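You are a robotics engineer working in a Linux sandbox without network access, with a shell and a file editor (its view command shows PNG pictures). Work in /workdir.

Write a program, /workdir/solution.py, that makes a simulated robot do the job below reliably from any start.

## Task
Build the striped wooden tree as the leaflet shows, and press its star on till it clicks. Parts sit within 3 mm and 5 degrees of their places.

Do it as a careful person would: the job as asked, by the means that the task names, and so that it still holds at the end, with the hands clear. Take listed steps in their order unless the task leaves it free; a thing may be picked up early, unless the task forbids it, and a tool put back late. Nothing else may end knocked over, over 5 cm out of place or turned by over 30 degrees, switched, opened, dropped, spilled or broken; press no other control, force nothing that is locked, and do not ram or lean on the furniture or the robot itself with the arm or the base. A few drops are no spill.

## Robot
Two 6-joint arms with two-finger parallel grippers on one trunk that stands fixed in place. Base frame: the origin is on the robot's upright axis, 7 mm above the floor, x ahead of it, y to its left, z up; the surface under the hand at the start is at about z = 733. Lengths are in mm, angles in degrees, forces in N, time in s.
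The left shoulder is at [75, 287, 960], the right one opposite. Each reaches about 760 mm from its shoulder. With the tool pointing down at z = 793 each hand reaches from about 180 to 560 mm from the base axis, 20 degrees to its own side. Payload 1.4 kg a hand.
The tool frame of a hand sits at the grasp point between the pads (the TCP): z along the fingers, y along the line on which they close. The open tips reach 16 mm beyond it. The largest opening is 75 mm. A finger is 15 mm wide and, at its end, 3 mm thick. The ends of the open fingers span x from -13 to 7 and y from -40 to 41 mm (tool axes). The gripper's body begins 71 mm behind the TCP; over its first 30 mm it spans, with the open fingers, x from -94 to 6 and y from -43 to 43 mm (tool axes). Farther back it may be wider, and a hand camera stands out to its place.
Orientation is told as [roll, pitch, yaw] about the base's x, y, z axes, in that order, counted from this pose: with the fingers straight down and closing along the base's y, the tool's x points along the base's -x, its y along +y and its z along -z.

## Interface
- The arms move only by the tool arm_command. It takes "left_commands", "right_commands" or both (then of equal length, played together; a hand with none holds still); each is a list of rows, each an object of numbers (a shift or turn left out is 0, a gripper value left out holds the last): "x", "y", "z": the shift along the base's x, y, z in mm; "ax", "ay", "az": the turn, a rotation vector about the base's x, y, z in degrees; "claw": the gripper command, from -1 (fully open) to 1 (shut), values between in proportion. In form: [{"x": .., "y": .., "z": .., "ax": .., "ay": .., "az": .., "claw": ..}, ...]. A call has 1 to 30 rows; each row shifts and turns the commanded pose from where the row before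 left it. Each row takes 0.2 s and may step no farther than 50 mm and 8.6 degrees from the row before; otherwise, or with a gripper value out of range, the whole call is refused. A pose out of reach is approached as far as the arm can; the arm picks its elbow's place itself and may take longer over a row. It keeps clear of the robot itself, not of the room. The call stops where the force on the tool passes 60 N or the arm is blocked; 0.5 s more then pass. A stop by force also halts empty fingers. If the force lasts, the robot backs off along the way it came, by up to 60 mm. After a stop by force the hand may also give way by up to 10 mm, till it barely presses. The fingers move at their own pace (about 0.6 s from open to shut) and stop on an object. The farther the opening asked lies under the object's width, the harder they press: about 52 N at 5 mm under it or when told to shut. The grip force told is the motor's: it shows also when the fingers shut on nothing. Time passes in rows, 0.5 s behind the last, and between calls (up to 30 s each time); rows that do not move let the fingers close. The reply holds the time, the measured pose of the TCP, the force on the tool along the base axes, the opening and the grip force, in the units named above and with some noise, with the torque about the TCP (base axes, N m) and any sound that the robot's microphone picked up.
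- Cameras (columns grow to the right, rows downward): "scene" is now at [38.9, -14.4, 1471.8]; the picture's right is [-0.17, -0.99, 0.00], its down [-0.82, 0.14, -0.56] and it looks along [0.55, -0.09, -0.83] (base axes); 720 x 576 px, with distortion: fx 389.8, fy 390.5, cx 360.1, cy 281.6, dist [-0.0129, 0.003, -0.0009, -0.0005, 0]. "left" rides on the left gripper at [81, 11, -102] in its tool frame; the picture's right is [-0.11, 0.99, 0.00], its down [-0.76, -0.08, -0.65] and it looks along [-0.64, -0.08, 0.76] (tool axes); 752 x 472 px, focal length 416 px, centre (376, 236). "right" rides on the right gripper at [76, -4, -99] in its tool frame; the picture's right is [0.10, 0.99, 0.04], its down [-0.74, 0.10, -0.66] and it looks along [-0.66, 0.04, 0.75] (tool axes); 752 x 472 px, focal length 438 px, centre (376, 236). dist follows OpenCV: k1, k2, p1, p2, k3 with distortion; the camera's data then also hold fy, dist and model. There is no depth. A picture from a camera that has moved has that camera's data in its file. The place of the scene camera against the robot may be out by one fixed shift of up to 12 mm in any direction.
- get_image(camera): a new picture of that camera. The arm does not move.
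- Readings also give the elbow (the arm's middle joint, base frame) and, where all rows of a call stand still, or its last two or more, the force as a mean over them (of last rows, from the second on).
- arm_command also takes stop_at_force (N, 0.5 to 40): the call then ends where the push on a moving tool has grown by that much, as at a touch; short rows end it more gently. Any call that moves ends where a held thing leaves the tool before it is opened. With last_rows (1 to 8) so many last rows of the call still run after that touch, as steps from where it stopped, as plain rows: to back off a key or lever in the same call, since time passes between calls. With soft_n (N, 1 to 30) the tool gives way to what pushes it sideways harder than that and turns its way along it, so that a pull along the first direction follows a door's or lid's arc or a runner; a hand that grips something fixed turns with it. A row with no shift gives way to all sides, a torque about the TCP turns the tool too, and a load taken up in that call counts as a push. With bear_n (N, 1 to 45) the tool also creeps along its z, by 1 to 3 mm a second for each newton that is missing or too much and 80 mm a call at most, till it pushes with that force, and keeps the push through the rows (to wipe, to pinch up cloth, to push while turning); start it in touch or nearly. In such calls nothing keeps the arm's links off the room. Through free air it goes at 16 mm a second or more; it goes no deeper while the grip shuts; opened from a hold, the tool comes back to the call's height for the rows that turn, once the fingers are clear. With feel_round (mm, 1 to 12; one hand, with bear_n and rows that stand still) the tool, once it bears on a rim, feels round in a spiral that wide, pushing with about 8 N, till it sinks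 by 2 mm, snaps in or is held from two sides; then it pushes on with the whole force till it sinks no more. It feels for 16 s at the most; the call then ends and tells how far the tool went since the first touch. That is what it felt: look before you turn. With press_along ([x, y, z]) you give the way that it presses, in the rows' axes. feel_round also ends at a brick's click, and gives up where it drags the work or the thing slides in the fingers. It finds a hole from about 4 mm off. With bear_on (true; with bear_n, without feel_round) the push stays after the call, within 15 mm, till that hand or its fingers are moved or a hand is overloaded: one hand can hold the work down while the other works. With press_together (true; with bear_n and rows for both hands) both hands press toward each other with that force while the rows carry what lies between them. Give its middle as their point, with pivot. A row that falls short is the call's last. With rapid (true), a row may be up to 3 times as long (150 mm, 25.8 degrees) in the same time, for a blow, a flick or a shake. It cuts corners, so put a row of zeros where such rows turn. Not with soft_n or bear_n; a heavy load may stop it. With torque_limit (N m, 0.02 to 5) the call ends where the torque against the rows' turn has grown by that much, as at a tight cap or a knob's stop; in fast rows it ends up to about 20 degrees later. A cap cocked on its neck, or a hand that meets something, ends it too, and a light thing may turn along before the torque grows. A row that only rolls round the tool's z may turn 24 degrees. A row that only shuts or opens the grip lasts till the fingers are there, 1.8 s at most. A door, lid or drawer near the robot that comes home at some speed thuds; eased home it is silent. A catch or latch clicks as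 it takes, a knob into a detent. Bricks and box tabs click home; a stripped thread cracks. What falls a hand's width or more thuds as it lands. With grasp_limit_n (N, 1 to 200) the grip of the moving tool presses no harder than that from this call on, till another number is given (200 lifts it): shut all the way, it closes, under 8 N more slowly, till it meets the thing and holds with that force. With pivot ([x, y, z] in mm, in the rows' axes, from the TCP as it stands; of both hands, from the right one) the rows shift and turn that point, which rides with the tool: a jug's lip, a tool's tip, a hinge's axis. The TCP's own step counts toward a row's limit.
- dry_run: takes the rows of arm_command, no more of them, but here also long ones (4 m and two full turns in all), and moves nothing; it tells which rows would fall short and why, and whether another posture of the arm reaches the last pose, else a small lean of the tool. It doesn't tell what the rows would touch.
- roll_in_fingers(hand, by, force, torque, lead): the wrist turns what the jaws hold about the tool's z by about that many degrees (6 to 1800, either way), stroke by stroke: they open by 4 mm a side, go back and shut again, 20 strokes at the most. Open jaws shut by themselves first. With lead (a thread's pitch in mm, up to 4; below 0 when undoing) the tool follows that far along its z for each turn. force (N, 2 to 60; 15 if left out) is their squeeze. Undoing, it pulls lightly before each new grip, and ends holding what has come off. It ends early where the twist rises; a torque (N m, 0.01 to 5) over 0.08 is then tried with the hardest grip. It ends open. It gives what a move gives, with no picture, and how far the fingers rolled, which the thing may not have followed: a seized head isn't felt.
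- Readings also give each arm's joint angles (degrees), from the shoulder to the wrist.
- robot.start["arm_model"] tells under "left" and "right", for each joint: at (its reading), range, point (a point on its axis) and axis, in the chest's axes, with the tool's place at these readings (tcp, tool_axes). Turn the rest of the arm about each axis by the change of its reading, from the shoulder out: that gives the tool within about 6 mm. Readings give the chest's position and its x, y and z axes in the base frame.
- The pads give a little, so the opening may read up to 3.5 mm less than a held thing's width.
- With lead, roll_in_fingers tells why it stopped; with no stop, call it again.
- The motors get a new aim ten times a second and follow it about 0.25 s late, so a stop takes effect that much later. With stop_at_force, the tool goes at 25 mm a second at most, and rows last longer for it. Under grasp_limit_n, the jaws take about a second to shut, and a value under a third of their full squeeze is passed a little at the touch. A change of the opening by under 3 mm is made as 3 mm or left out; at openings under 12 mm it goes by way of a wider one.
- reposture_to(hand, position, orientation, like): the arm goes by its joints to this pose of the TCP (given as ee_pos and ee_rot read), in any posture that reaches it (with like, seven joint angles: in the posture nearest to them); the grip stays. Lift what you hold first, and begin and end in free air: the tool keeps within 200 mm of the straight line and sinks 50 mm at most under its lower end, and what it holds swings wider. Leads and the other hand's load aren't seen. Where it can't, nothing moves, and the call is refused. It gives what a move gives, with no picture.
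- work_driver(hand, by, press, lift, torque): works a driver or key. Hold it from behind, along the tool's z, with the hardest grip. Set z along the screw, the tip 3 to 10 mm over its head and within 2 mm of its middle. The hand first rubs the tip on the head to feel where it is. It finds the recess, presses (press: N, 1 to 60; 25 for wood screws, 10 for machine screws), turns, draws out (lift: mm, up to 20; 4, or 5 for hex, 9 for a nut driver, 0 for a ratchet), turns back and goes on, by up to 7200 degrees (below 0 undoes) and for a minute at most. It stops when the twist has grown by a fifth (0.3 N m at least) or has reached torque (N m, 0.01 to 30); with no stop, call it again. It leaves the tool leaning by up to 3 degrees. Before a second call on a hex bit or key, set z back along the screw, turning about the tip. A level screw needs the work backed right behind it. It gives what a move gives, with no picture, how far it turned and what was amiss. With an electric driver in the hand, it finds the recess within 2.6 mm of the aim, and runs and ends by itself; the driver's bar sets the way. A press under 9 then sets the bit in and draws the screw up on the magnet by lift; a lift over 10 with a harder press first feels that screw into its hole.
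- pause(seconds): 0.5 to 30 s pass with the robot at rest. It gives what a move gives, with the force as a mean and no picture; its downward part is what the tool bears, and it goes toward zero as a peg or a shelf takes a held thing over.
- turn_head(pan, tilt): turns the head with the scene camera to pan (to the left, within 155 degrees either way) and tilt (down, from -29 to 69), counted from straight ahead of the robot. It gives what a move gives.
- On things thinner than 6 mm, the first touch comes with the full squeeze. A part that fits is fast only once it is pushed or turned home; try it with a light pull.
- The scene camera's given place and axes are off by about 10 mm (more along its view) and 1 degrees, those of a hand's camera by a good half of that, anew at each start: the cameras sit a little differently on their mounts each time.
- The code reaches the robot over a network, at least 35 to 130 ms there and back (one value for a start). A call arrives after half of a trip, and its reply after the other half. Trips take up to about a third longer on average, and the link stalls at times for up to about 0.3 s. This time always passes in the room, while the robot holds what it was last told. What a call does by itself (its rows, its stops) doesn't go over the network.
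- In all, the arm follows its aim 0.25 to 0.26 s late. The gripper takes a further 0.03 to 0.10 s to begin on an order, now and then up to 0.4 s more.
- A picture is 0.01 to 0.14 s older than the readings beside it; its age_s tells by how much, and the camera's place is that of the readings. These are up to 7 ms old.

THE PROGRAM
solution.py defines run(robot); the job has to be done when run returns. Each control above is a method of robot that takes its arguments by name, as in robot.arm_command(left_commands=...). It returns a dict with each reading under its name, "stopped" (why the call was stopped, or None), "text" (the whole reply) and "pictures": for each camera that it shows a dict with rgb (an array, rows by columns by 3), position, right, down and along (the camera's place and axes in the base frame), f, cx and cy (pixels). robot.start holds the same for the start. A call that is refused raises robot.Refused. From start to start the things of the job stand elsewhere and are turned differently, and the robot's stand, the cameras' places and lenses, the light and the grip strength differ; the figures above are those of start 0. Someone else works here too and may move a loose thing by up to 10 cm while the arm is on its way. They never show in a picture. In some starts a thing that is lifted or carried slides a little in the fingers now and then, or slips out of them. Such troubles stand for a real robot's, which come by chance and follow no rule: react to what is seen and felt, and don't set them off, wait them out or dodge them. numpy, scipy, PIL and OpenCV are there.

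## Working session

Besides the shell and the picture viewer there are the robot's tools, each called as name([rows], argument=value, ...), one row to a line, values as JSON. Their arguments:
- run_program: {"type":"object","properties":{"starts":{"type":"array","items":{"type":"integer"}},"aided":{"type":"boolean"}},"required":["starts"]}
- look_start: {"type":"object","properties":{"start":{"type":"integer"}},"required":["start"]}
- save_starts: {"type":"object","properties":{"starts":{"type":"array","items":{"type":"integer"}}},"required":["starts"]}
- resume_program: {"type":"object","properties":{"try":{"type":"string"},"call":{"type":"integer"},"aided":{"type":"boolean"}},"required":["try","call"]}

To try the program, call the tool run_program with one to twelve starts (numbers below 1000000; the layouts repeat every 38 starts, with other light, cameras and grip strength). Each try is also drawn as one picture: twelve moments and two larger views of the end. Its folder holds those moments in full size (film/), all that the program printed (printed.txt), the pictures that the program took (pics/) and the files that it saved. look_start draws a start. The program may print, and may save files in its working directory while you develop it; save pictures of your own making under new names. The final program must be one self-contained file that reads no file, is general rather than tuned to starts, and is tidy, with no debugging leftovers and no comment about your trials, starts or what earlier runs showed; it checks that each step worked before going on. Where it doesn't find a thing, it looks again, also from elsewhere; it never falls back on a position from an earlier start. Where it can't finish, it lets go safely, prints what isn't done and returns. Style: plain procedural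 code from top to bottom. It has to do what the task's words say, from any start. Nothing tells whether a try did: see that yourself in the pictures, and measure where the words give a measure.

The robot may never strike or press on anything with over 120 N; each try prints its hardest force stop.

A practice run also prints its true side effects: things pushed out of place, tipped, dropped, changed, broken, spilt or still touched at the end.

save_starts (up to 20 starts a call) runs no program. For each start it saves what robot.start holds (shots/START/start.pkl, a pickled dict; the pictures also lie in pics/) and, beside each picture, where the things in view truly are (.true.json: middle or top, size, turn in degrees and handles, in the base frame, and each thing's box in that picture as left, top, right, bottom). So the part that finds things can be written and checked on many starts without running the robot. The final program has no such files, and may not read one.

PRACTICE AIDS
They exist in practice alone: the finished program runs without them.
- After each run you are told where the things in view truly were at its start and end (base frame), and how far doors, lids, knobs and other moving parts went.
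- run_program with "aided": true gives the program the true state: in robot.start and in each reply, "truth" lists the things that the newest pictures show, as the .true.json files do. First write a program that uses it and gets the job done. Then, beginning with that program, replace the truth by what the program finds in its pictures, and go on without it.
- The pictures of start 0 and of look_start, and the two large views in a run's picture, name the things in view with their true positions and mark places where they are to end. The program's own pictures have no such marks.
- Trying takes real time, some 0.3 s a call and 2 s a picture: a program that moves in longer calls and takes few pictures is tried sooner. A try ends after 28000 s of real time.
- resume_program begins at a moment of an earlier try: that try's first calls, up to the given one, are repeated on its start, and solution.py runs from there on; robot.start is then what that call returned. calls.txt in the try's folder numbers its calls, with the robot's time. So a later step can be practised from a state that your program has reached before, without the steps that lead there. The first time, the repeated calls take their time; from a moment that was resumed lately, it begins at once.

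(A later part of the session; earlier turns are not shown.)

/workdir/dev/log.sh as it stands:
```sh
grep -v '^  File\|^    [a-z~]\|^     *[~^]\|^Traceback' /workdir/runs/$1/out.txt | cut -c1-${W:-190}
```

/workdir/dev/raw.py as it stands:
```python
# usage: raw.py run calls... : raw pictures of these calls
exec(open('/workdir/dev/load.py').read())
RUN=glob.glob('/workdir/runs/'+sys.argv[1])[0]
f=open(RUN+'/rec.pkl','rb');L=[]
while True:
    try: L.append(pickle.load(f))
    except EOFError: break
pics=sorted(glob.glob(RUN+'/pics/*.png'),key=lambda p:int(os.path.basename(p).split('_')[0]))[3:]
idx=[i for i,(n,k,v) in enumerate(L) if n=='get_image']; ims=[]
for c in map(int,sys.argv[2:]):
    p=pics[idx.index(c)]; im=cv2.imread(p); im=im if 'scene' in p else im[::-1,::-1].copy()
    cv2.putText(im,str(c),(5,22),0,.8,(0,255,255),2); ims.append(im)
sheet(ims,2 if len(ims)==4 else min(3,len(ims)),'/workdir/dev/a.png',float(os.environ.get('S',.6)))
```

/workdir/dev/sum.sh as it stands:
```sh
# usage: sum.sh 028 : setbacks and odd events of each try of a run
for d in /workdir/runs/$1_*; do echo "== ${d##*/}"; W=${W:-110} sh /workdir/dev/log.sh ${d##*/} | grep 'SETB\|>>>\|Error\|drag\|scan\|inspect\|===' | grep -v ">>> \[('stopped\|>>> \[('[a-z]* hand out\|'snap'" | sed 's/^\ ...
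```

```bash
cd /workdir && W=150 sh dev/log.sh 031_start299 | awk '$1>=170 && $1<=230' ; time python dev/replay.py 031_start299 190
```

```text
 171   324    look right 2  
 172   327    slid [-0.5  0.2  0.5  0.  -0.1  0.2] F [0.8, -0.2, 0.7]
 173   327    look right 2  
 173   327    settled right True [ 0.2 -1.   1.4 -0.1 -0.3  0. ]
 174   329   fingers 0 22.8 58.5
 175   331   slid [-2.9  0.  -1.8 -0.1  0.9 -0. ] F [-0.2, -0.6, -0.4]
 176   331   look right 2 teal:1.00/0 inhand [22.5  0.1 21.6]
 176   331   put_down right teal
 178   335    look right 2 teal:0.92/0 inhand [22.4  0.1 21.6]
 179   338    slid [-2.  -0.  -0.5 -0.2 -0.   0.1] F [0.3, -0.2, 1.8]
 179   338    settled teal True [-2.  -0.1 -0.5 -0.2 -0.   0.1]
 179   338    let_go right teal
 180   340     fingers 38 37.7 0.0
 184   347 look scene 10 !trunk:0.37/0 
 184   347 approach right teal
 187   352  look right 5  
 188   354  fingers 44 43.9 0.1
 190   358  look right 4 !teal:0.02/0 
 190   358  search right teal True (array([ 446.7, -381.8,  767.5]), 171, 179)
 190   358  SETBACK the teal part lies elsewhere than was thought
 193   364 look scene 10 !trunk:0.40/0 
 193   364 make_way teal
 193   364  move teal
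 193   364  drag teal
 193   364   approach right teal
 196   371    look right 1  
 197   373    fingers 0 0.0 40.0
 199   375    look right 0 !teal:0.07/3 
 199   375    search right teal True (array([ 459. , -388.1,  748.5]), 171, 1)
 199   375    SETBACK the teal part lies elsewhere than was thought
 202   382 look scene 10 !trunk:0.37/0 
 202   382 approach right teal
 205   386  look right 1  
 206   388  fingers 44 43.9 0.1
 208   392  look right 1  
 209   396  slid [-0.9 -0.  -0.4 -0.   0.4 -0.1] F [-0.8, 0.2, 0.9]
 210   396  look right 1  
 211   397  settled right True [ 1.3 -0.7  0.9  0.1  0.2  0.2]
 212   399 fingers 0 22.8 58.8
 213   402 slid [ 0.3  0.2 -1.1 -0.  -0.1  0.1] F [-0.1, -0.4, -1.3]
 214   402 look right 1 teal:0.97/0 inhand [27.8 -0.1 18.5]
 216   403 look scene 10 teal:1.00/0 !trunk:0.39/0 inhand [27.9 -0.1 18.5]
 216   403 thread right teal
 216   403  line_up right teal
 220   417   look right 2 teal:0.99/3 inhand [30.3 -0.  19.3] post [ 4.5 -4.7 28.1 -0.7 -0.1 -0.2]
 221   417   look left 9 teal:0.96/15 inhand [29.8 -0.1 19.1] post [ 2.9 -5.1 28.7 -0.6  0.1 -0.5]
 222   421   slid [ 0.9  0.4 -4.2 -0.5  0.7 -0. ] F [1.4, 2.1, 0.1]
 228   428   settled teal True [ 0.6 -0.  -2.7 -0.7  0.2 -0.8]
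 229   428   look right 2 teal:0.97/1 inhand [30.5 -0.  19.3] post [ 0.5 -0.9  3.5  0.  -1.5 -0.4]
 230   428   look left 9 teal:0.93/7 inhand [29.2 -0.1 19.1] post [-2.2 -0.3  3.5 -0.  -1.3 -0.2]
real	0m25.808s
user	0m36.981s
sys	0m0.336s
```

View /workdir/dev/a.png

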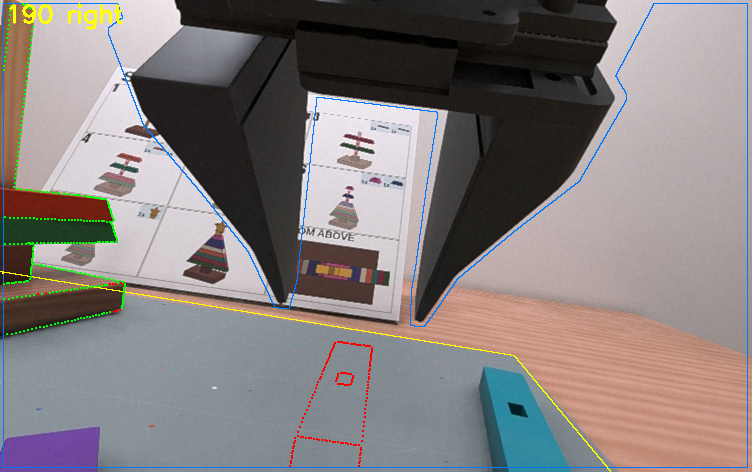

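```bash
cd /workdir && W=150 sh dev/log.sh 031_start298 | awk '$1>=435 && $1<=480' ; time python dev/replay.py 031_start298 452; cat dev/t24.py
```

```text
 435   792   look left 3 blue:0.87/0 inhand [ 9.5 -0.  17.2] post [-1.3  1.7  5.5 -1.1 -1.1 -0.4]
 436   792   look right 11 blue:1.00/3 inhand [10.4 -0.  17.4] post [ 0.1  1.5  4.9 -1.2 -1.  -0.3]
 436   792  dip left blue
 439   795  look left 3 blue:0.93/0 inhand [10.4 -0.  17.4] post [ 1.6  0.2 -8.6 -0.1 -0.6 -0.2]
 440   795  look right 11 blue:0.85/1 inhand [10.2 -0.  17.4] post [ 1.2  0.3 -8.5 -0.2 -0.6 -0.3]
 440   795  lead_down left blue
 441   798   slid [ 1.2 -0.3  1.6  0.  -0.2 -0. ] F [0.4, -0.3, 2.8]
 441   798  let_go left blue
 442   799   fingers 43 43.0 0.1
 443   801  forget blue
 444   801  look right 10  
 449   815 look scene 11  
 449   815 make_way pink
 449   815  move pink
 449   815   approach right pink
 451   822    forget pink
 452   822    look right 0  
 452   822    search right pink True (array([ 183.9, -239.4,  754.2]), 3, 161)
 452   822    SETBACK the pink part lies elsewhere than was thought
 454   826 look scene 11  
 454   826 make_way pink
 454   826  move pink
 454   826  drag pink
 454   826   approach right pink
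 457   833    look right 2  
 458   835    fingers 0 0.0 43.8
 461   839    look right 3 !pink:0.33/12 
 461   839    search right pink True (array([ 186.3, -239.6,  740.6]), 2, 1)
 461   839    SETBACK the pink part lies elsewhere than was thought
 464   846 look scene 11  
 464   846 make_way pink
 464   846  move pink
 464   846   approach right pink
 467   854    look right 1  
 468   855    fingers 43 42.7 0.1
 471   858    look right 2  
 472   862    slid [-1.2 -0.8  0.6 -0.2  0.3  0.1] F [-0.2, -1.0, 0.9]
 473   862    look right 1  
 473   862    settled right True [-0.1 -1.1  1.3  0.1  0.2 -0.2]
 474   863   fingers 0 22.0 57.5
 475   866   slid [ 4.4  0.6 -1.7  0.1 -0.5  0.1] F [0.1, -0.4, -1.5]
 476   866   look right 2 pink:1.00/0 inhand [ 5.6 -0.2 21.5]
 476   866   put_down right pink
 479   881    look right 9 pink:0.99/0 inhand [ 5.4 -0.1 21. ]
 480   884    slid [-0.4  4.5  4.6  0.8  0.1  0.2] F [0.3, -0.3, 0.5]
# zoom on the post top in given looks
s=open('/workdir/dev/replay.py').read()
s=s.replace("want=list(","""_l0=look; _I=[]
def look(w,c):
    v=_l0(w,c)
    if _W.calls in want:
        top=carried(where(w,'foot'),SHAPES['foot'].bodies[1]*w.scale); px=pixels_of(w,v,top); c0=px[8:].mean(0); k=6
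        im=cv2.warpAffine(v.shot['rgb'][...,::-1].copy(),np.c_[np.eye(2)*k,250-k*c0],(500,500),flags=cv2.INTER_CUBIC)
        q=lambda P:(k*(P-c0)+250).round().astype(np.int32)
        for r in (px[4:8],px[8:]): cv2.polylines(im,[q(r)],True,(0,0,255),1)
        for i in range(4): cv2.polylines(im,[q(px[[i,i+4]])],False,(0,0,255),1)
        n=w.offered
        for z in (0,SHAPES[n].size[2]): cv2.polylines(im,[q(pixels_of(w,v,carried(where(w,n),ring(14.3,7.4,z)*w.scale)))],True,(255,255,0),1)
        im=im[::-1,::-1].copy(); cv2.putText(im,'%d %s'%(_W.calls,c),(5,22),0,.8,(0,255,255),2); _I.append(im)
    return v
want=list(""")
exec(s)
sheet(_I,3,'/workdir/dev/a.png')DIVERGED at 327

real	0m50.458s
user	1m10.430s
sys	0m0.273s
```

View /workdir/dev/a.png

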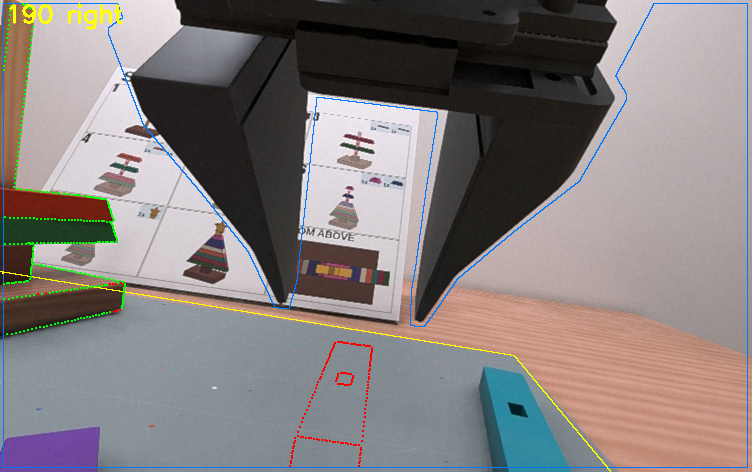

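```bash
cd /workdir && python dev/raw.py 031_start298 449 452 457 461; W=150 sh dev/log.sh 031_start298 | grep -n "pink" | head
```

```text
2:   3    10 search scene pink False 
5:   6    17  search left pink False 
7:   9    21  search left pink False 
9:  12    26  search left pink False 
11:  15    30  search left pink False 
13:  19    39  search right pink True (array([ 384.2, -379.2,  740.5]), 26, 1)
108: 159   291 look right 7 red:0.99/2 !pink:0.05/0 inhand [-58.    0.2  19.9]
112: 164   305   look left 7 red:0.89/6 !pink:0.04/0 inhand [-57.3   0.1  19.6] post [-1.3 -0.5 27.5 -0.3  0.2 -0.4]
116: 171   314   look left 7 red:0.95/2 !pink:0.04/0 inhand [-57.3   0.1  19.6] post [-0.7 -0.5  5.1  1.  -1.9 -0.4]
119: 174   315  look left 7 red:1.00/1 !pink:0.05/0 inhand [-57.4   0.1  19.7] post [ 0.3  0.3 -8.4 -0.3 -1.  -0.5]
```

View /workdir/dev/a.png

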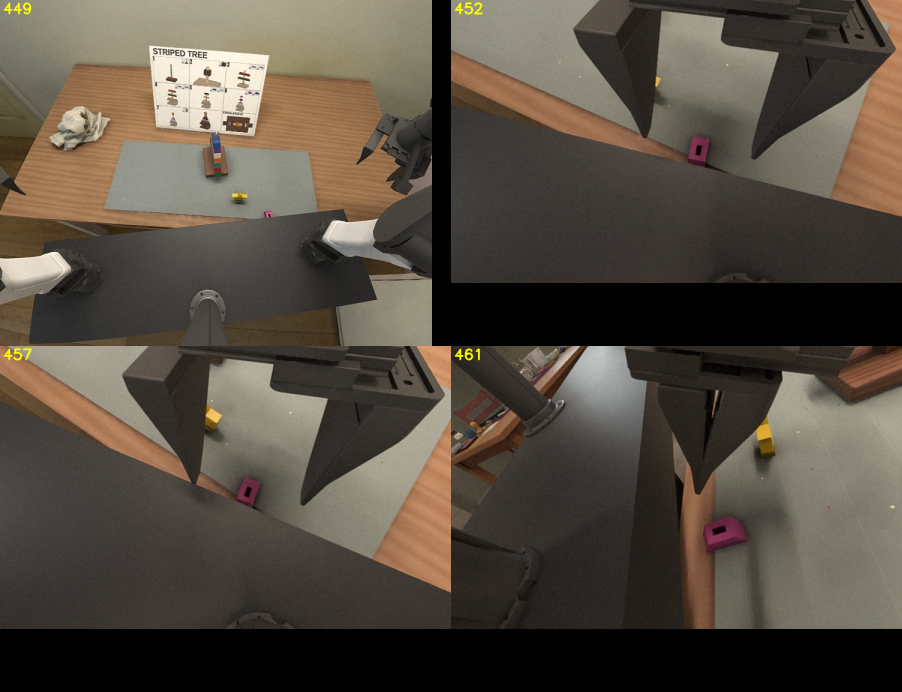

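```bash
cd /workdir && W=170 sh dev/log.sh 031_start298 | grep "pink" | sed -n 10,40p | cut -c1-150; W=150 sh dev/log.sh 031_start298 | awk '$1>=135 && $1<=162'; cat runs/031_start298/printed.txt | tail -5; ls runs/031_start298
```

```text
 174   315  look left 7 red:1.00/1 !pink:0.05/0 inhand [-57.4   0.1  19.7] post [ 0.3  0.3 -8.4 -0.3 -1.  -0.5]
 180   327  look left 6 !pink:0.05/0 
 185   341 look scene 9 !pink:0.08/0 !trunk:0.11/0 
 185   341 search scene pink True (array([ 186.9, -239.5,  739.8]), 3, 1)
 449   815 make_way pink
 449   815  move pink
 449   815   approach right pink
 451   822    forget pink
 452   822    search right pink True (array([ 183.9, -239.4,  754.2]), 3, 161)
 452   822    SETBACK the pink part lies elsewhere than was thought
Trying again: the pink part lies elsewhere than was thought
 454   826 make_way pink
 454   826  move pink
 454   826  drag pink
 454   826   approach right pink
 461   839    look right 3 !pink:0.33/12 
 461   839    search right pink True (array([ 186.3, -239.6,  740.6]), 2, 1)
 461   839    SETBACK the pink part lies elsewhere than was thought
Trying again: the pink part lies elsewhere than was thought
 464   846 make_way pink
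 464   846  move pink
 464   846   approach right pink
 476   866   look right 2 pink:1.00/0 inhand [ 5.6 -0.2 21.5]
 476   866   put_down right pink
 479   881    look right 9 pink:0.99/0 inhand [ 5.4 -0.1 21. ]
 481   885    settled pink True [ 4.6 -2.2  1.1  1.6  2.  -1.3]
 481   885    let_go right pink
 488   900 approach left pink
 501   922 look left 9 pink:0.96/2 inhand [ 5.9  0.2 15.9]
 503   922 thread left pink
 503   922  line_up left pink
 135   246  look right 6 green:0.92/4 inhand [-68.3  -0.1  19.5] post [  2.    0.  -13.6  -1.4  -2.2   0. ]
 136   246  look left 8 green:0.98/2 inhand [-67.3  -0.1  19. ] post [  0.8   0.1 -13.   -1.5  -2.1  -0.1]
 136   246  lead_down right green
 137   249   slid [ 0.4  0.2  0.  -0.1 -0.1 -0.3] F [-0.7, 0.0, 0.5]
 138   252   slid [-0.   0.1 -0.3 -0.2 -0.3  0.1] F [-0.8, -0.8, 0.4]
 139   254   slid [-0.4  0.4 -0.  -0.4 -0.2  0.1] F [-0.3, -0.2, 0.5]
 139   254  let_go right green
 140   256   fingers 43 43.0 0.1
 141   258  forget green
 142   258  look left 7  
 147   272 look scene 10 !trunk:0.19/0 
 147   272 approach right red
 150   277  look right 9  
 151   278  fingers 43 43.0 0.0
 153   281  look right 8  
 154   285  slid [-3.4  1.  -2.4  0.2  0.6 -0.4] F [-0.6, 0.1, 1.2]
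 155   285  look right 8  
 156   286  settled right True [ 0.7 -1.4  0.5 -0.3 -0.3 -0.3]
 157   288 fingers 0 21.8 56.8
 158   291 slid [ 0.6 -0.2 -2.4 -0.   0.1 -0. ] F [-0.2, -0.2, -2.4]
 159   291 look right 7 red:0.99/2 !pink:0.05/0 inhand [-58.    0.2  19.9]
 159   291 thread right red
 159   291  line_up right red
The tree is built and its star has clicked on.
calls.txt
film
film.png
out.txt
pics
printed.txt
rec.pkl
solution.py
```

```bash
cd /workdir && W=170 sh dev/log.sh 031_start298 | awk '$1<=135' | grep -E "move|put_down|pink|make_way" | cut -c1-150; python dev/raw.py 031_start298 3 147 155 159
```

```text
   3    10 search scene pink False 
   6    17  search left pink False 
   9    21  search left pink False 
  12    26  search left pink False 
  15    30  search left pink False 
  19    39  search right pink True (array([ 384.2, -379.2,  740.5]), 26, 1)
  30    60 move foot
  42    94  put_down left foot
```

View /workdir/dev/a.png

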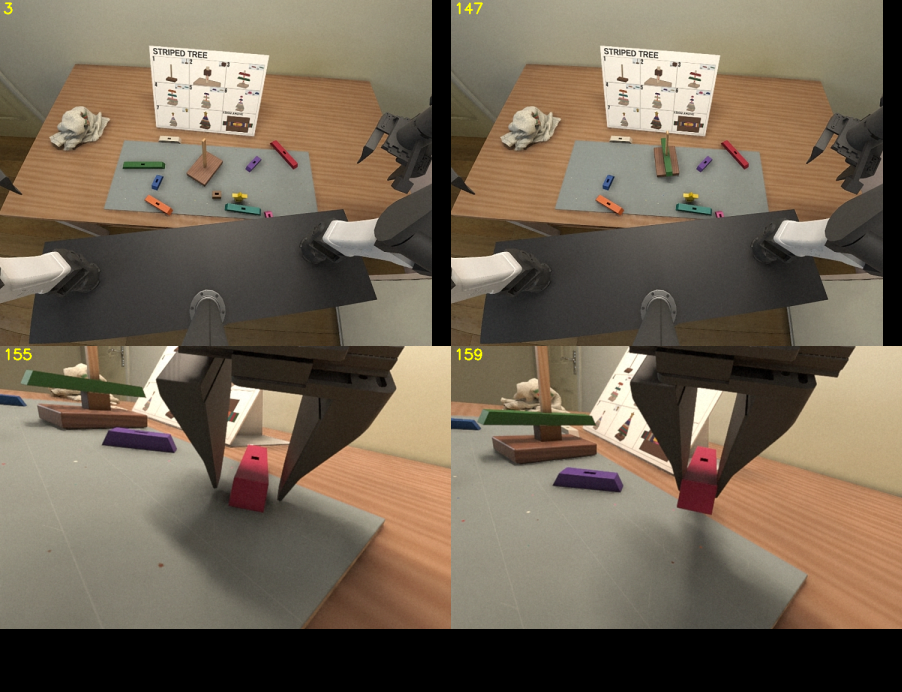

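run_program(starts=[333,334,335,339,340,341,306,338,307,327])

```text
start 333: the program ran to its end; ended at 847 s after 490 calls; force stops 0; side effects: none; picture: runs/036_start333/film.png
truly, at the start (base frame, mm): tree foot middle [558.0, 12.0, 840.0], turned -179.0 degrees; tree trunk middle [474.0, -73.0, 752.0], turned 96.0 degrees; green tree slat middle [345.0, -300.0, 748.0], turned 104.0 degrees; red tree slat middle [484.0, 228.0, 748.0], turned -82.0 degrees; teal tree slat middle [580.0, -213.0, 748.0], turned 137.0 degrees; orange tree slat middle [370.0, 201.0, 748.0], turned 10.0 degrees; cream tree slat middle [552.0, 210.0, 748.0], turned 82.0 degrees; purple tree slat middle [432.0, -190.0, 748.0], turned 47.0 degrees; blue tree slat middle [310.0, 138.0, 748.0], turned -38.0 degrees; pink tree slat middle [434.0, -358.0, 748.0], turned -94.0 degrees; tree star middle [405.0, -114.0, 772.0], turned -90.0 degrees; tree parts board middle [464.0, -7.0, 741.0], turned -84.0 degrees
truly, at the end (base frame, mm): tree foot middle [389.0, 20.0, 840.0], turned -167.0 degrees; tree trunk middle [388.0, 20.0, 775.0], turned 13.0 degrees; green tree slat middle [388.0, 20.0, 797.0], turned -167.0 degrees; red tree slat middle [388.0, 20.0, 814.0], turned 13.0 degrees; teal tree slat middle [388.0, 20.0, 832.0], turned -167.0 degrees; orange tree slat middle [388.0, 20.0, 849.0], turned -167.0 degrees; cream tree slat middle [388.0, 20.0, 867.0], turned -167.0 degrees; purple tree slat middle [388.0, 20.0, 885.0], turned 13.0 degrees; blue tree slat middle [388.0, 20.0, 902.0], turned 14.0 degrees; pink tree slat middle [388.0, 20.0, 920.0], turned 14.0 degrees; tree star middle [389.0, 20.0, 963.0], turned -167.0 degrees
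The tree is built and its star has clicked on.

start 334: the program ran to its end; ended at 547 s after 309 calls; force stops 0; side effects: none; picture: runs/036_start334/film.png
truly, at the start (base frame, mm): tree foot middle [482.0, 155.0, 853.0], turned -163.0 degrees; tree trunk middle [356.0, 49.0, 766.0], turned 139.0 degrees; green tree slat middle [366.0, -246.0, 762.0], turned -173.0 degrees; red tree slat middle [363.0, 361.0, 762.0], turned 53.0 degrees; teal tree slat middle [531.0, -198.0, 762.0], turned -132.0 degrees; orange tree slat middle [206.0, 393.0, 762.0], turned 11.0 degrees; cream tree slat middle [455.0, -1.0, 762.0], turned 60.0 degrees; purple tree slat middle [264.0, 85.0, 762.0], turned -73.0 degrees; blue tree slat middle [475.0, 390.0, 762.0], turned -144.0 degrees; pink tree slat middle [426.0, -89.0, 762.0], turned -93.0 degrees; tree star middle [318.0, 10.0, 786.0], turned -88.0 degrees; tree parts board middle [388.0, 100.0, 755.0], turned -79.0 degrees
truly, at the end (base frame, mm): tree foot middle [438.0, 116.0, 853.0], turned -144.0 degrees; tree trunk middle [438.0, 116.0, 789.0], turned 36.0 degrees; green tree slat middle [438.0, 116.0, 810.0], turned -144.0 degrees; red tree slat middle [438.0, 116.0, 827.0], turned 36.0 degrees; teal tree slat middle [438.0, 117.0, 844.0], turned -144.0 degrees; orange tree slat middle [206.0, 393.0, 762.0], turned 11.0 degrees; cream tree slat middle [454.0, -1.0, 762.0], turned 60.0 degrees; purple tree slat middle [264.0, 85.0, 762.0], turned -73.0 degrees; blue tree slat middle [475.0, 390.0, 762.0], turned -144.0 degrees; pink tree slat middle [426.0, -89.0, 762.0], turned -93.0 degrees; tree star middle [318.0, 10.0, 786.0], turned -88.0 degrees; painted t-shirt middle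 [455.0, 687.0, 780.0], its own corners (two of the hem, then the upper outer ends) [[531.0, 707.0, 749.0], [462.0, 685.0, 749.0], [387.0, 774.0, 749.0], [524.0, 623.0, 749.0]], the middle of its top edge [368.0, 692.0, 753.0], 20% lying open
Not done; not on the tree: orange, cream, purple, blue, pink, star

start 335: the program ran to its end; ended at 846 s after 490 calls; force stops 0; side effects: none; picture: runs/036_start335/film.png
truly, at the start (base frame, mm): tree foot middle [563.0, -49.0, 850.0], turned -164.0 degrees; tree trunk middle [449.0, 94.0, 763.0], turned 87.0 degrees; green tree slat middle [365.0, -307.0, 760.0], turned 67.0 degrees; red tree slat middle [313.0, -32.0, 760.0], turned 89.0 degrees; teal tree slat middle [594.0, -214.0, 760.0], turned 120.0 degrees; orange tree slat middle [452.0, 191.0, 760.0], turned -113.0 degrees; cream tree slat middle [292.0, 284.0, 760.0], turned 87.0 degrees; purple tree slat middle [333.0, -173.0, 760.0], turned 85.0 degrees; blue tree slat middle [367.0, 255.0, 760.0], turned -168.0 degrees; pink tree slat middle [497.0, -196.0, 760.0], turned -36.0 degrees; tree star middle [373.0, -121.0, 783.0], turned 87.0 degrees; tree parts board middle [446.0, 5.0, 753.0], turned -86.0 degrees
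truly, at the end (base frame, mm): tree foot middle [427.0, 1.0, 850.0], turned 179.0 degrees; tree trunk middle [426.0, 1.0, 786.0], turned -2.0 degrees; green tree slat middle [426.0, 0.0, 807.0], turned -2.0 degrees; red tree slat middle [426.0, 1.0, 824.0], turned -1.0 degrees; teal tree slat middle [426.0, 1.0, 841.0], turned 178.0 degrees; orange tree slat middle [426.0, 1.0, 858.0], turned -1.0 degrees; cream tree slat middle [426.0, 1.0, 876.0], turned -1.0 degrees; purple tree slat middle [426.0, 1.0, 893.0], turned -1.0 degrees; blue tree slat middle [426.0, 1.0, 910.0], turned 178.0 degrees; pink tree slat middle [426.0, 1.0, 927.0], turned -3.0 degrees; tree star middle [427.0, 1.0, 969.0], turned -1.0 degrees
The tree is built and its star has clicked on.

start 339: the program ran to its end; ended at 833 s after 467 calls; force stops 0; side effects: none; picture: runs/036_start339/film.png
truly, at the start (base frame, mm): tree foot middle [578.0, -32.0, 843.0], turned -102.0 degrees; tree trunk middle [446.0, -49.0, 755.0], turned -44.0 degrees; green tree slat middle [488.0, -203.0, 751.0], turned 129.0 degrees; red tree slat middle [485.0, 214.0, 751.0], turned 99.0 degrees; teal tree slat middle [621.0, -212.0, 751.0], turned 25.0 degrees; orange tree slat middle [327.0, 140.0, 751.0], turned 106.0 degrees; cream tree slat middle [553.0, 217.0, 751.0], turned -64.0 degrees; purple tree slat middle [402.0, -256.0, 751.0], turned -156.0 degrees; blue tree slat middle [390.0, 135.0, 751.0], turned 119.0 degrees; pink tree slat middle [363.0, -313.0, 751.0], turned 82.0 degrees; tree star middle [394.0, -132.0, 775.0], turned 92.0 degrees; tree parts board middle [486.0, -36.0, 743.0], turned -85.0 degrees
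truly, at the end (base frame, mm): tree foot middle [411.0, 38.0, 843.0], turned -164.0 degrees; tree trunk middle [410.0, 38.0, 778.0], turned 16.0 degrees; green tree slat middle [410.0, 38.0, 799.0], turned -164.0 degrees; red tree slat middle [410.0, 38.0, 817.0], turned -164.0 degrees; teal tree slat middle [410.0, 38.0, 834.0], turned 16.0 degrees; orange tree slat middle [411.0, 38.0, 852.0], turned -164.0 degrees; cream tree slat middle [411.0, 38.0, 870.0], turned 14.0 degrees; purple tree slat middle [411.0, 38.0, 887.0], turned -164.0 degrees; blue tree slat middle [411.0, 38.0, 905.0], turned -164.0 degrees; pink tree slat middle [411.0, 38.0, 922.0], turned 15.0 degrees; tree star middle [411.0, 38.0, 966.0], turned 15.0 degrees
The tree is built and its star has clicked on.

start 340: the program ran to its end; ended at 823 s after 474 calls; force stops 0; side effects: none; picture: runs/036_start340/film.png
truly, at the start (base frame, mm): tree foot middle [505.0, 52.0, 850.0], turned 66.0 degrees; tree trunk middle [371.0, 65.0, 763.0], turned -121.0 degrees; green tree slat middle [299.0, 252.0, 759.0], turned 95.0 degrees; red tree slat middle [292.0, -189.0, 759.0], turned -92.0 degrees; teal tree slat middle [545.0, -137.0, 759.0], turned -90.0 degrees; orange tree slat middle [254.0, 332.0, 759.0], turned 91.0 degrees; cream tree slat middle [543.0, 301.0, 759.0], turned -72.0 degrees; purple tree slat middle [409.0, -67.0, 759.0], turned -1.0 degrees; blue tree slat middle [361.0, 257.0, 759.0], turned -81.0 degrees; pink tree slat middle [397.0, -113.0, 759.0], turned -35.0 degrees; tree star middle [329.0, -7.0, 783.0], turned 89.0 degrees; tree parts board middle [409.0, 70.0, 752.0], turned -88.0 degrees
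truly, at the end (base frame, mm): tree foot middle [469.0, 53.0, 850.0], turned 0.0 degrees; green tree slat middle [468.0, 53.0, 807.0], turned 0.0 degrees; red tree slat middle [468.0, 53.0, 824.0], turned 180.0 degrees; teal tree slat middle [468.0, 53.0, 842.0], turned 180.0 degrees; orange tree slat middle [469.0, 53.0, 859.0], turned 0.0 degrees; cream tree slat middle [469.0, 53.0, 876.0], turned 0.0 degrees; purple tree slat middle [469.0, 53.0, 894.0], turned -1.0 degrees; blue tree slat middle [469.0, 53.0, 911.0], turned 0.0 degrees; pink tree slat middle [469.0, 53.0, 928.0], turned 0.0 degrees; tree star middle [469.0, 53.0, 971.0], turned -180.0 degrees
The tree is built and its star has clicked on.

start 341: the program ran to its end; ended at 847 s after 499 calls; force stops 0; side effects: none; picture: runs/036_start341/film.png
truly, at the start (base frame, mm): tree foot middle [479.0, -19.0, 841.0], turned -150.0 degrees; tree trunk middle [421.0, -104.0, 755.0], turned 157.0 degrees; green tree slat middle [429.0, 175.0, 751.0], turned -56.0 degrees; red tree slat middle [543.0, -269.0, 751.0], turned 51.0 degrees; teal tree slat middle [451.0, -381.0, 751.0], turned 142.0 degrees; orange tree slat middle [330.0, 213.0, 751.0], turned 94.0 degrees; cream tree slat middle [276.0, 217.0, 751.0], turned 72.0 degrees; purple tree slat middle [327.0, -266.0, 751.0], turned -35.0 degrees; blue tree slat middle [289.0, -1.0, 751.0], turned 147.0 degrees; pink tree slat middle [362.0, -329.0, 751.0], turned -175.0 degrees; tree star middle [352.0, -123.0, 775.0], turned 92.0 degrees; tree parts board middle [430.0, -25.0, 744.0], turned -88.0 degrees; tree leaflet middle [730.0, -23.0, 869.0], turned -94.0 degrees
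truly, at the end (base frame, mm): tree foot middle [360.0, 82.0, 841.0], turned -179.0 degrees; tree trunk middle [359.0, 82.0, 778.0], turned -179.0 degrees; green tree slat middle [359.0, 82.0, 799.0], turned 1.0 degrees; red tree slat middle [359.0, 82.0, 816.0], turned 1.0 degrees; teal tree slat middle [360.0, 82.0, 833.0], turned -179.0 degrees; orange tree slat middle [359.0, 82.0, 850.0], turned -179.0 degrees; cream tree slat middle [359.0, 82.0, 867.0], turned 1.0 degrees; purple tree slat middle [359.0, 82.0, 884.0], turned 1.0 degrees; blue tree slat middle [360.0, 82.0, 902.0], turned -179.0 degrees; pink tree slat middle [360.0, 82.0, 919.0], turned -179.0 degrees; tree star middle [360.0, 82.0, 961.0], turned -179.0 degrees
The tree is built and its star has clicked on.

start 306: the program ran to its end; ended at 80 s after 48 calls; force stops 0; side effects: none; picture: runs/036_start306/film.png
truly, at the start (base frame, mm): tree foot middle [582.0, -70.0, 836.0], turned 172.0 degrees; tree trunk middle [404.0, -91.0, 751.0], turned -107.0 degrees; green tree slat middle [444.0, 98.0, 748.0], turned 92.0 degrees; red tree slat middle [630.0, -275.0, 748.0], turned 106.0 degrees; teal tree slat middle [519.0, -233.0, 748.0], turned -14.0 degrees; orange tree slat middle [384.0, 27.0, 748.0], turned 88.0 degrees; cream tree slat middle [611.0, 138.0, 748.0], turned 116.0 degrees; purple tree slat middle [425.0, -343.0, 748.0], turned -109.0 degrees; blue tree slat middle [361.0, 181.0, 748.0], turned -47.0 degrees; pink tree slat middle [549.0, -426.0, 748.0], turned -41.0 degrees; tree star middle [421.0, -191.0, 771.0], turned 103.0 degrees; tree parts board middle [500.0, -119.0, 740.0], turned -90.0 degrees
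truly, at the end (base frame, mm): tree foot middle [582.0, -70.0, 836.0], turned 172.0 degrees; tree trunk middle [404.0, -91.0, 751.0], turned -107.0 degrees; green tree slat middle [444.0, 98.0, 748.0], turned 92.0 degrees; red tree slat middle [630.0, -275.0, 748.0], turned 106.0 degrees; teal tree slat middle [519.0, -233.0, 748.0], turned -14.0 degrees; orange tree slat middle [384.0, 27.0, 748.0], turned 88.0 degrees; cream tree slat middle [611.0, 138.0, 748.0], turned 116.0 degrees; purple tree slat middle [425.0, -343.0, 748.0], turned -109.0 degrees; blue tree slat middle [361.0, 181.0, 748.0], turned -47.0 degrees; pink tree slat middle [549.0, -426.0, 748.0], turned -41.0 degrees; tree star middle [421.0, -191.0, 771.0], turned 103.0 degrees
Not done; not on the tree: trunk, green, red, teal, orange, cream, purple, blue, pink, star

start 338: the program ran to its end; ended at 928 s after 509 calls; force stops 0; side effects: none; picture: runs/036_start338/film.png
truly, at the start (base frame, mm): tree foot middle [420.0, 121.0, 845.0], turned -102.0 degrees; tree trunk middle [292.0, 80.0, 760.0], turned 175.0 degrees; green tree slat middle [217.0, 16.0, 756.0], turned -95.0 degrees; red tree slat middle [368.0, -262.0, 756.0], turned 60.0 degrees; teal tree slat middle [507.0, -159.0, 751.0], turned -86.0 degrees; orange tree slat middle [214.0, 294.0, 756.0], turned 94.0 degrees; cream tree slat middle [437.0, 377.0, 756.0], turned -85.0 degrees; purple tree slat middle [326.0, -15.0, 756.0], turned 80.0 degrees; blue tree slat middle [281.0, 245.0, 756.0], turned 86.0 degrees; pink tree slat middle [259.0, -244.0, 756.0], turned -40.0 degrees; tree star middle [255.0, -17.0, 779.0], turned 94.0 degrees; tree parts board middle [328.0, 82.0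, 749.0], turned -86.0 degrees; tree leaflet middle [641.0, 107.0, 875.0], turned -80.0 degrees; painted t-shirt middle [470.0, 664.0, 774.0], its own corners (two of the hem, then the upper outer ends) [[549.0, 674.0, 744.0], [478.0, 660.0, 744.0], [415.0, 759.0, 743.0], [530.0, 591.0, 743.0]], the middle of its top edge [385.0, 681.0, 747.0], 20% lying open
truly, at the end (base frame, mm): tree foot middle [313.0, -117.0, 845.0], turned -179.0 degrees; tree trunk middle [313.0, -117.0, 782.0], turned 1.0 degrees; green tree slat middle [313.0, -117.0, 803.0], turned 1.0 degrees; red tree slat middle [313.0, -117.0, 820.0], turned 1.0 degrees; teal tree slat middle [313.0, -117.0, 836.0], turned 1.0 degrees; orange tree slat middle [313.0, -117.0, 853.0], turned 1.0 degrees; cream tree slat middle [313.0, -117.0, 870.0], turned 1.0 degrees; purple tree slat middle [313.0, -117.0, 887.0], turned -179.0 degrees; blue tree slat middle [313.0, -117.0, 904.0], turned 1.0 degrees; pink tree slat middle [313.0, -117.0, 920.0], turned 1.0 degrees; tree star middle [313.0, -117.0, 962.0], turned -179.0 degrees; painted t-shirt middle [470.0, 664.0, 774.0], its own corners (two of the hem, then the upper outer ends) [[549.0, 674.0, 744.0], [478.0, 660.0, 744.0], [415.0, 759.0, 743.0], [530.0, 591.0, 743.0]], the middle of its top edge [385.0, 681.0, 747.0], 20% lying open
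The tree is built and its star has clicked on.

start 307: the program ran to its end; ended at 1073 s after 628 calls; force stops 0; side effects: none; picture: runs/036_start307/film.png
truly, at the start (base frame, mm): tree foot middle [491.0, 149.0, 840.0], turned 54.0 degrees; tree trunk middle [359.0, 128.0, 756.0], turned 68.0 degrees; green tree slat middle [393.0, 311.0, 752.0], turned -78.0 degrees; red tree slat middle [441.0, -226.0, 752.0], turned 12.0 degrees; teal tree slat middle [397.0, -51.0, 752.0], turned -77.0 degrees; orange tree slat middle [230.0, 136.0, 750.0], turned 99.0 degrees; cream tree slat middle [503.0, 293.0, 752.0], turned 4.0 degrees; purple tree slat middle [244.0, -135.0, 751.0], turned 106.0 degrees; blue tree slat middle [329.0, 266.0, 752.0], turned -65.0 degrees; pink tree slat middle [308.0, -232.0, 752.0], turned 79.0 degrees; tree star middle [317.0, 25.0, 775.0], turned 102.0 degrees; tree parts board middle [387.0, 95.0, 745.0], turned -88.0 degrees; painted t-shirt middle [552.0, 671.0, 770.0], its own corners (two of the hem, then the upper outer ends) [[631.0, 677.0, 739.0], [559.0, 667.0, 739.0], [500.0, 768.0, 739.0], [609.0, 595.0, 739.0]], the middle of its top edge [468.0, 691.0, 743.0], 20% lying open; tree leaflet middle [706.0, 190.0, 871.0], turned -93.0 degrees
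truly, at the end (base frame, mm): tree foot middle [446.0, 85.0, 840.0], turned 37.0 degrees; tree trunk middle [445.0, 85.0, 778.0], turned -143.0 degrees; green tree slat middle [445.0, 85.0, 799.0], turned 37.0 degrees; red tree slat middle [445.0, 85.0, 815.0], turned 37.0 degrees; teal tree slat middle [445.0, 85.0, 832.0], turned -143.0 degrees; orange tree slat middle [445.0, 85.0, 849.0], turned 37.0 degrees; cream tree slat middle [445.0, 85.0, 866.0], turned 37.0 degrees; purple tree slat middle [445.0, 85.0, 883.0], turned 37.0 degrees; blue tree slat middle [445.0, 85.0, 899.0], turned 37.0 degrees; pink tree slat middle [445.0, 85.0, 916.0], turned -143.0 degrees; tree star middle [446.0, 85.0, 958.0], turned -143.0 degrees
The tree is built and its star has clicked on.

start 327: the program ran to its end; ended at 947 s after 521 calls; force stops 0; side effects: none; picture: runs/036_start327/film.png
truly, at the start (base frame, mm): tree foot middle [593.0, -29.0, 850.0], turned -82.0 degrees; tree trunk middle [405.0, -40.0, 761.0], turned -116.0 degrees; green tree slat middle [503.0, 227.0, 757.0], turned 104.0 degrees; red tree slat middle [571.0, -162.0, 757.0], turned -44.0 degrees; teal tree slat middle [495.0, -364.0, 757.0], turned -127.0 degrees; orange tree slat middle [364.0, 40.0, 757.0], turned -120.0 degrees; cream tree slat middle [586.0, 174.0, 757.0], turned -87.0 degrees; purple tree slat middle [327.0, -260.0, 757.0], turned 89.0 degrees; blue tree slat middle [440.0, 168.0, 757.0], turned -31.0 degrees; pink tree slat middle [622.0, -292.0, 756.0], turned 150.0 degrees; tree star middle [386.0, -142.0, 782.0], turned 88.0 degrees; tree parts board middle [474.0, -47.0, 750.0], turned -92.0 degrees
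truly, at the end (base frame, mm): tree foot middle [483.0, 51.0, 850.0], turned -143.0 degrees; tree trunk middle [482.0, 52.0, 785.0], turned -143.0 degrees; green tree slat middle [482.0, 52.0, 806.0], turned -143.0 degrees; red tree slat middle [483.0, 52.0, 824.0], turned 37.0 degrees; teal tree slat middle [483.0, 51.0, 842.0], turned -143.0 degrees; orange tree slat middle [483.0, 52.0, 859.0], turned -144.0 degrees; cream tree slat middle [482.0, 52.0, 877.0], turned 37.0 degrees; purple tree slat middle [483.0, 52.0, 895.0], turned 37.0 degrees; blue tree slat middle [483.0, 51.0, 913.0], turned 38.0 degrees; pink tree slat middle [669.0, -309.0, 751.0], turned 139.0 degrees; tree star middle [386.0, -142.0, 782.0], turned 88.0 degrees
Not done; not on the tree: pink, star
```

```bash
cd /workdir && cp -r src /tmp/src_036; sh dev/sum.sh 036 | cut -c1-400; W=150 sh dev/log.sh 036_start306 | tail -40
```

```text
== 036_start306
   3 ! the scene camera doesn't see the board
   6 ! the scene camera doesn't see the board
   9 ! the scene camera doesn't see the board
  12 ! the scene camera doesn't see the board
  15 ! the scene camera doesn't see the board
  18 ! the scene camera doesn't see the board
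  21 ! the scene camera doesn't see the board
  24 ! the scene camera doesn't see the board
  27 ! the scene camera doesn't see the board
  30 ! the scene camera doesn't see the board
  33 ! the scene camera doesn't see the board
  36 ! the scene camera doesn't see the board
  39 ! the scene camera doesn't see the board
  42 ! the scene camera doesn't see the board
  45 ! the scene camera doesn't see the board
  48 ! the scene camera doesn't see the board
== 036_start307
 119 ! the foot is not where it was
 140 ! the foot is not where it was
 194 ! the foot is not where it was
 305 ! the red part is not where it was
== 036_start327
 429 ! the blue part does not come in line with the post
 462 ! the pink part is not at the fingers
 465 drag pink
 482 drag pink
 499 drag pink
 502 ! the pink part is not where it was
 504 drag pink
 507 ! the pink part lies elsewhere than was thought
 509 drag pink
 509 ! the pink part lies where it can't be taken
 510 drag pink
 510 ! the pink part lies where it can't be taken
 511 drag pink
 511 ! the pink part lies where it can't be taken
 512 drag pink
 512 ! the pink part lies where it can't be taken
== 036_start333
 389 ! stopped in row 11 (right hand): the held thing left the tool
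 393 drag pink
 396 ! the pink part lies elsewhere than was thought
== 036_start334
 190 ! the teal part is not at the fingers
 233 ! the orange part is not where it was
 238 ! the orange part is not where it was
 243 ! the orange part is not where it was
 248 ! the orange part is not where it was
 253 ! the orange part is not where it was
 258 ! the orange part is not where it was
 263 ! the orange part is not where it was
 268 ! the orange part is not where it was
 273 ! the orange part is not where it was
 278 ! the orange part is not where it was
 283 ! the orange part is not where it was
 288 ! the orange part is not where it was
 293 ! the orange part is not where it was
 298 ! the orange part lies elsewhere than was thought
 303 ! the orange part is not where it was
== 036_start335
 108 >>> [('heard', 'thud')]
 330 ! the purple part is not where it was
== 036_start338
 190 drag teal
== 036_start339
 231 ! stopped in row 9 (left hand): the held thing left the tool
== 036_start340
== 036_start341
  43 ! stopped in row 10 (left hand): the held thing left the tool
  86 ! the trunk part is not at the fingers
   3     8  SETBACK the scene camera doesn't see the board
Trying again: the scene camera doesn't see the board
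   6    13  SETBACK the scene camera doesn't see the board
Trying again: the scene camera doesn't see the board
   9    17  SETBACK the scene camera doesn't see the board
Trying again: the scene camera doesn't see the board
  12    22  SETBACK the scene camera doesn't see the board
Trying again: the scene camera doesn't see the board
  15    27  SETBACK the scene camera doesn't see the board
Trying again: the scene camera doesn't see the board
  18    32  SETBACK the scene camera doesn't see the board
Trying again: the scene camera doesn't see the board
  21    36  SETBACK the scene camera doesn't see the board
Trying again: the scene camera doesn't see the board
  24    41  SETBACK the scene camera doesn't see the board
Trying again: the scene camera doesn't see the board
  27    46  SETBACK the scene camera doesn't see the board
Trying again: the scene camera doesn't see the board
  30    51  SETBACK the scene camera doesn't see the board
Trying again: the scene camera doesn't see the board
  33    56  SETBACK the scene camera doesn't see the board
Trying again: the scene camera doesn't see the board
  36    60  SETBACK the scene camera doesn't see the board
Trying again: the scene camera doesn't see the board
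  39    65  SETBACK the scene camera doesn't see the board
Trying again: the scene camera doesn't see the board
  42    70  SETBACK the scene camera doesn't see the board
Trying again: the scene camera doesn't see the board
  45    75  SETBACK the scene camera doesn't see the board
Trying again: the scene camera doesn't see the board
  48    79  SETBACK the scene camera doesn't see the board
Trying again: the scene camera doesn't see the board
Not done; not on the tree: trunk, green, red, teal, orange, cream, purple, blue, pink, star
```

```bash
cd /workdir && ls runs/036_start306/pics | head -8; cat dev/load.py; cat dev/raw.py; python - <<'E'
import cv2,glob,numpy as np
p=sorted(glob.glob('/workdir/runs/036_start306/pics/*scene.png'))
cv2.imwrite('/workdir/dev/a.png',np.hstack([cv2.imread(p[0]),cv2.imread(p[1])]))
E
```

```text
000_left.json
000_left.png
000_right.json
000_right.png
000_scene.json
000_scene.png
004_scene.json
004_scene.png
import glob,pickle,json,sys,time,os
for _f in sorted(glob.glob('/workdir/src/*.py')): exec(compile(open(_f).read(),_f,'exec'))
np.set_printoptions(precision=2,suppress=True,linewidth=190)
if 'DRAG' not in globals(): DRAG=STICK=np.zeros(6)
def short(n): return n.split()[0] if 'slat' in n else n.split()[-1]
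def truths(st):
    T={}
    for k in('scene','left','right'):
        for t in json.load(open(f'/workdir/shots/{st}/pics/000_{k}.true.json'))['things']: T[short(t['name'])]=t
    return T
def middle(w,n):
    c=carried(where(w,n),np.array([[0,0,SHAPES[n].size[2]*w.scale/2]]))[0];return c
def draw(w,v,fits=None,cover=True):
    im=np.ascontiguousarray(v.shot['rgb'][...,::-1]).copy()
    if cover:
        e=cv2.morphologyEx((v.cover<FAR).astype(np.uint8),cv2.MORPH_GRADIENT,np.ones((2,2)))>0;im[e]=(255,120,0)
        e=cv2.morphologyEx(board_area(w,v,0).astype(np.uint8),cv2.MORPH_GRADIENT,np.ones((2,2)))>0;im[e]=(0,255,255)
    for n,f in (fits or {}).items():
        if f is None: continue
        for u,m in zip(f.samples.pixels,f.met):
            x,y=np.round(u).astype(int);im[max(y,0):y+2,max(x,0):x+2]=(0,255,0) if m>.5 else (0,0,255)
    return im
def sheet(ims,cols,out,sc=1):
    ims=[cv2.resize(i,None,fx=sc,fy=sc,interpolation=cv2.INTER_AREA) for i in ims]
    H=max(i.shape[0] for i in ims);W=max(i.shape[1] for i in ims)
    ims=[np.pad(i,((0,H-i.shape[0]),(0,W-i.shape[1]),(0,0))) for i in ims]
    while len(ims)%cols: ims.append(ims[0]*0)
    cv2.imwrite(out,np.vstack([np.hstack(ims[k:k+cols]) for k in range(0,len(ims),cols)]))
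# usage: raw.py run calls... : raw pictures of these calls
exec(open('/workdir/dev/load.py').read())
RUN=glob.glob('/workdir/runs/'+sys.argv[1])[0]
f=open(RUN+'/rec.pkl','rb');L=[]
while True:
    try: L.append(pickle.load(f))
    except EOFError: break
pics=sorted(glob.glob(RUN+'/pics/*.png'),key=lambda p:int(os.path.basename(p).split('_')[0]))[3:]
idx=[i for i,(n,k,v) in enumerate(L) if n=='get_image']; ims=[]
for c in map(int,sys.argv[2:]):
    p=pics[idx.index(c)]; im=cv2.imread(p); im=im if 'scene' in p else im[::-1,::-1].copy()
    cv2.putText(im,str(c),(5,22),0,.8,(0,255,255),2); ims.append(im)
sheet(ims,2 if len(ims)==4 else min(3,len(ims)),'/workdir/dev/a.png',float(os.environ.get('S',.6)))
```

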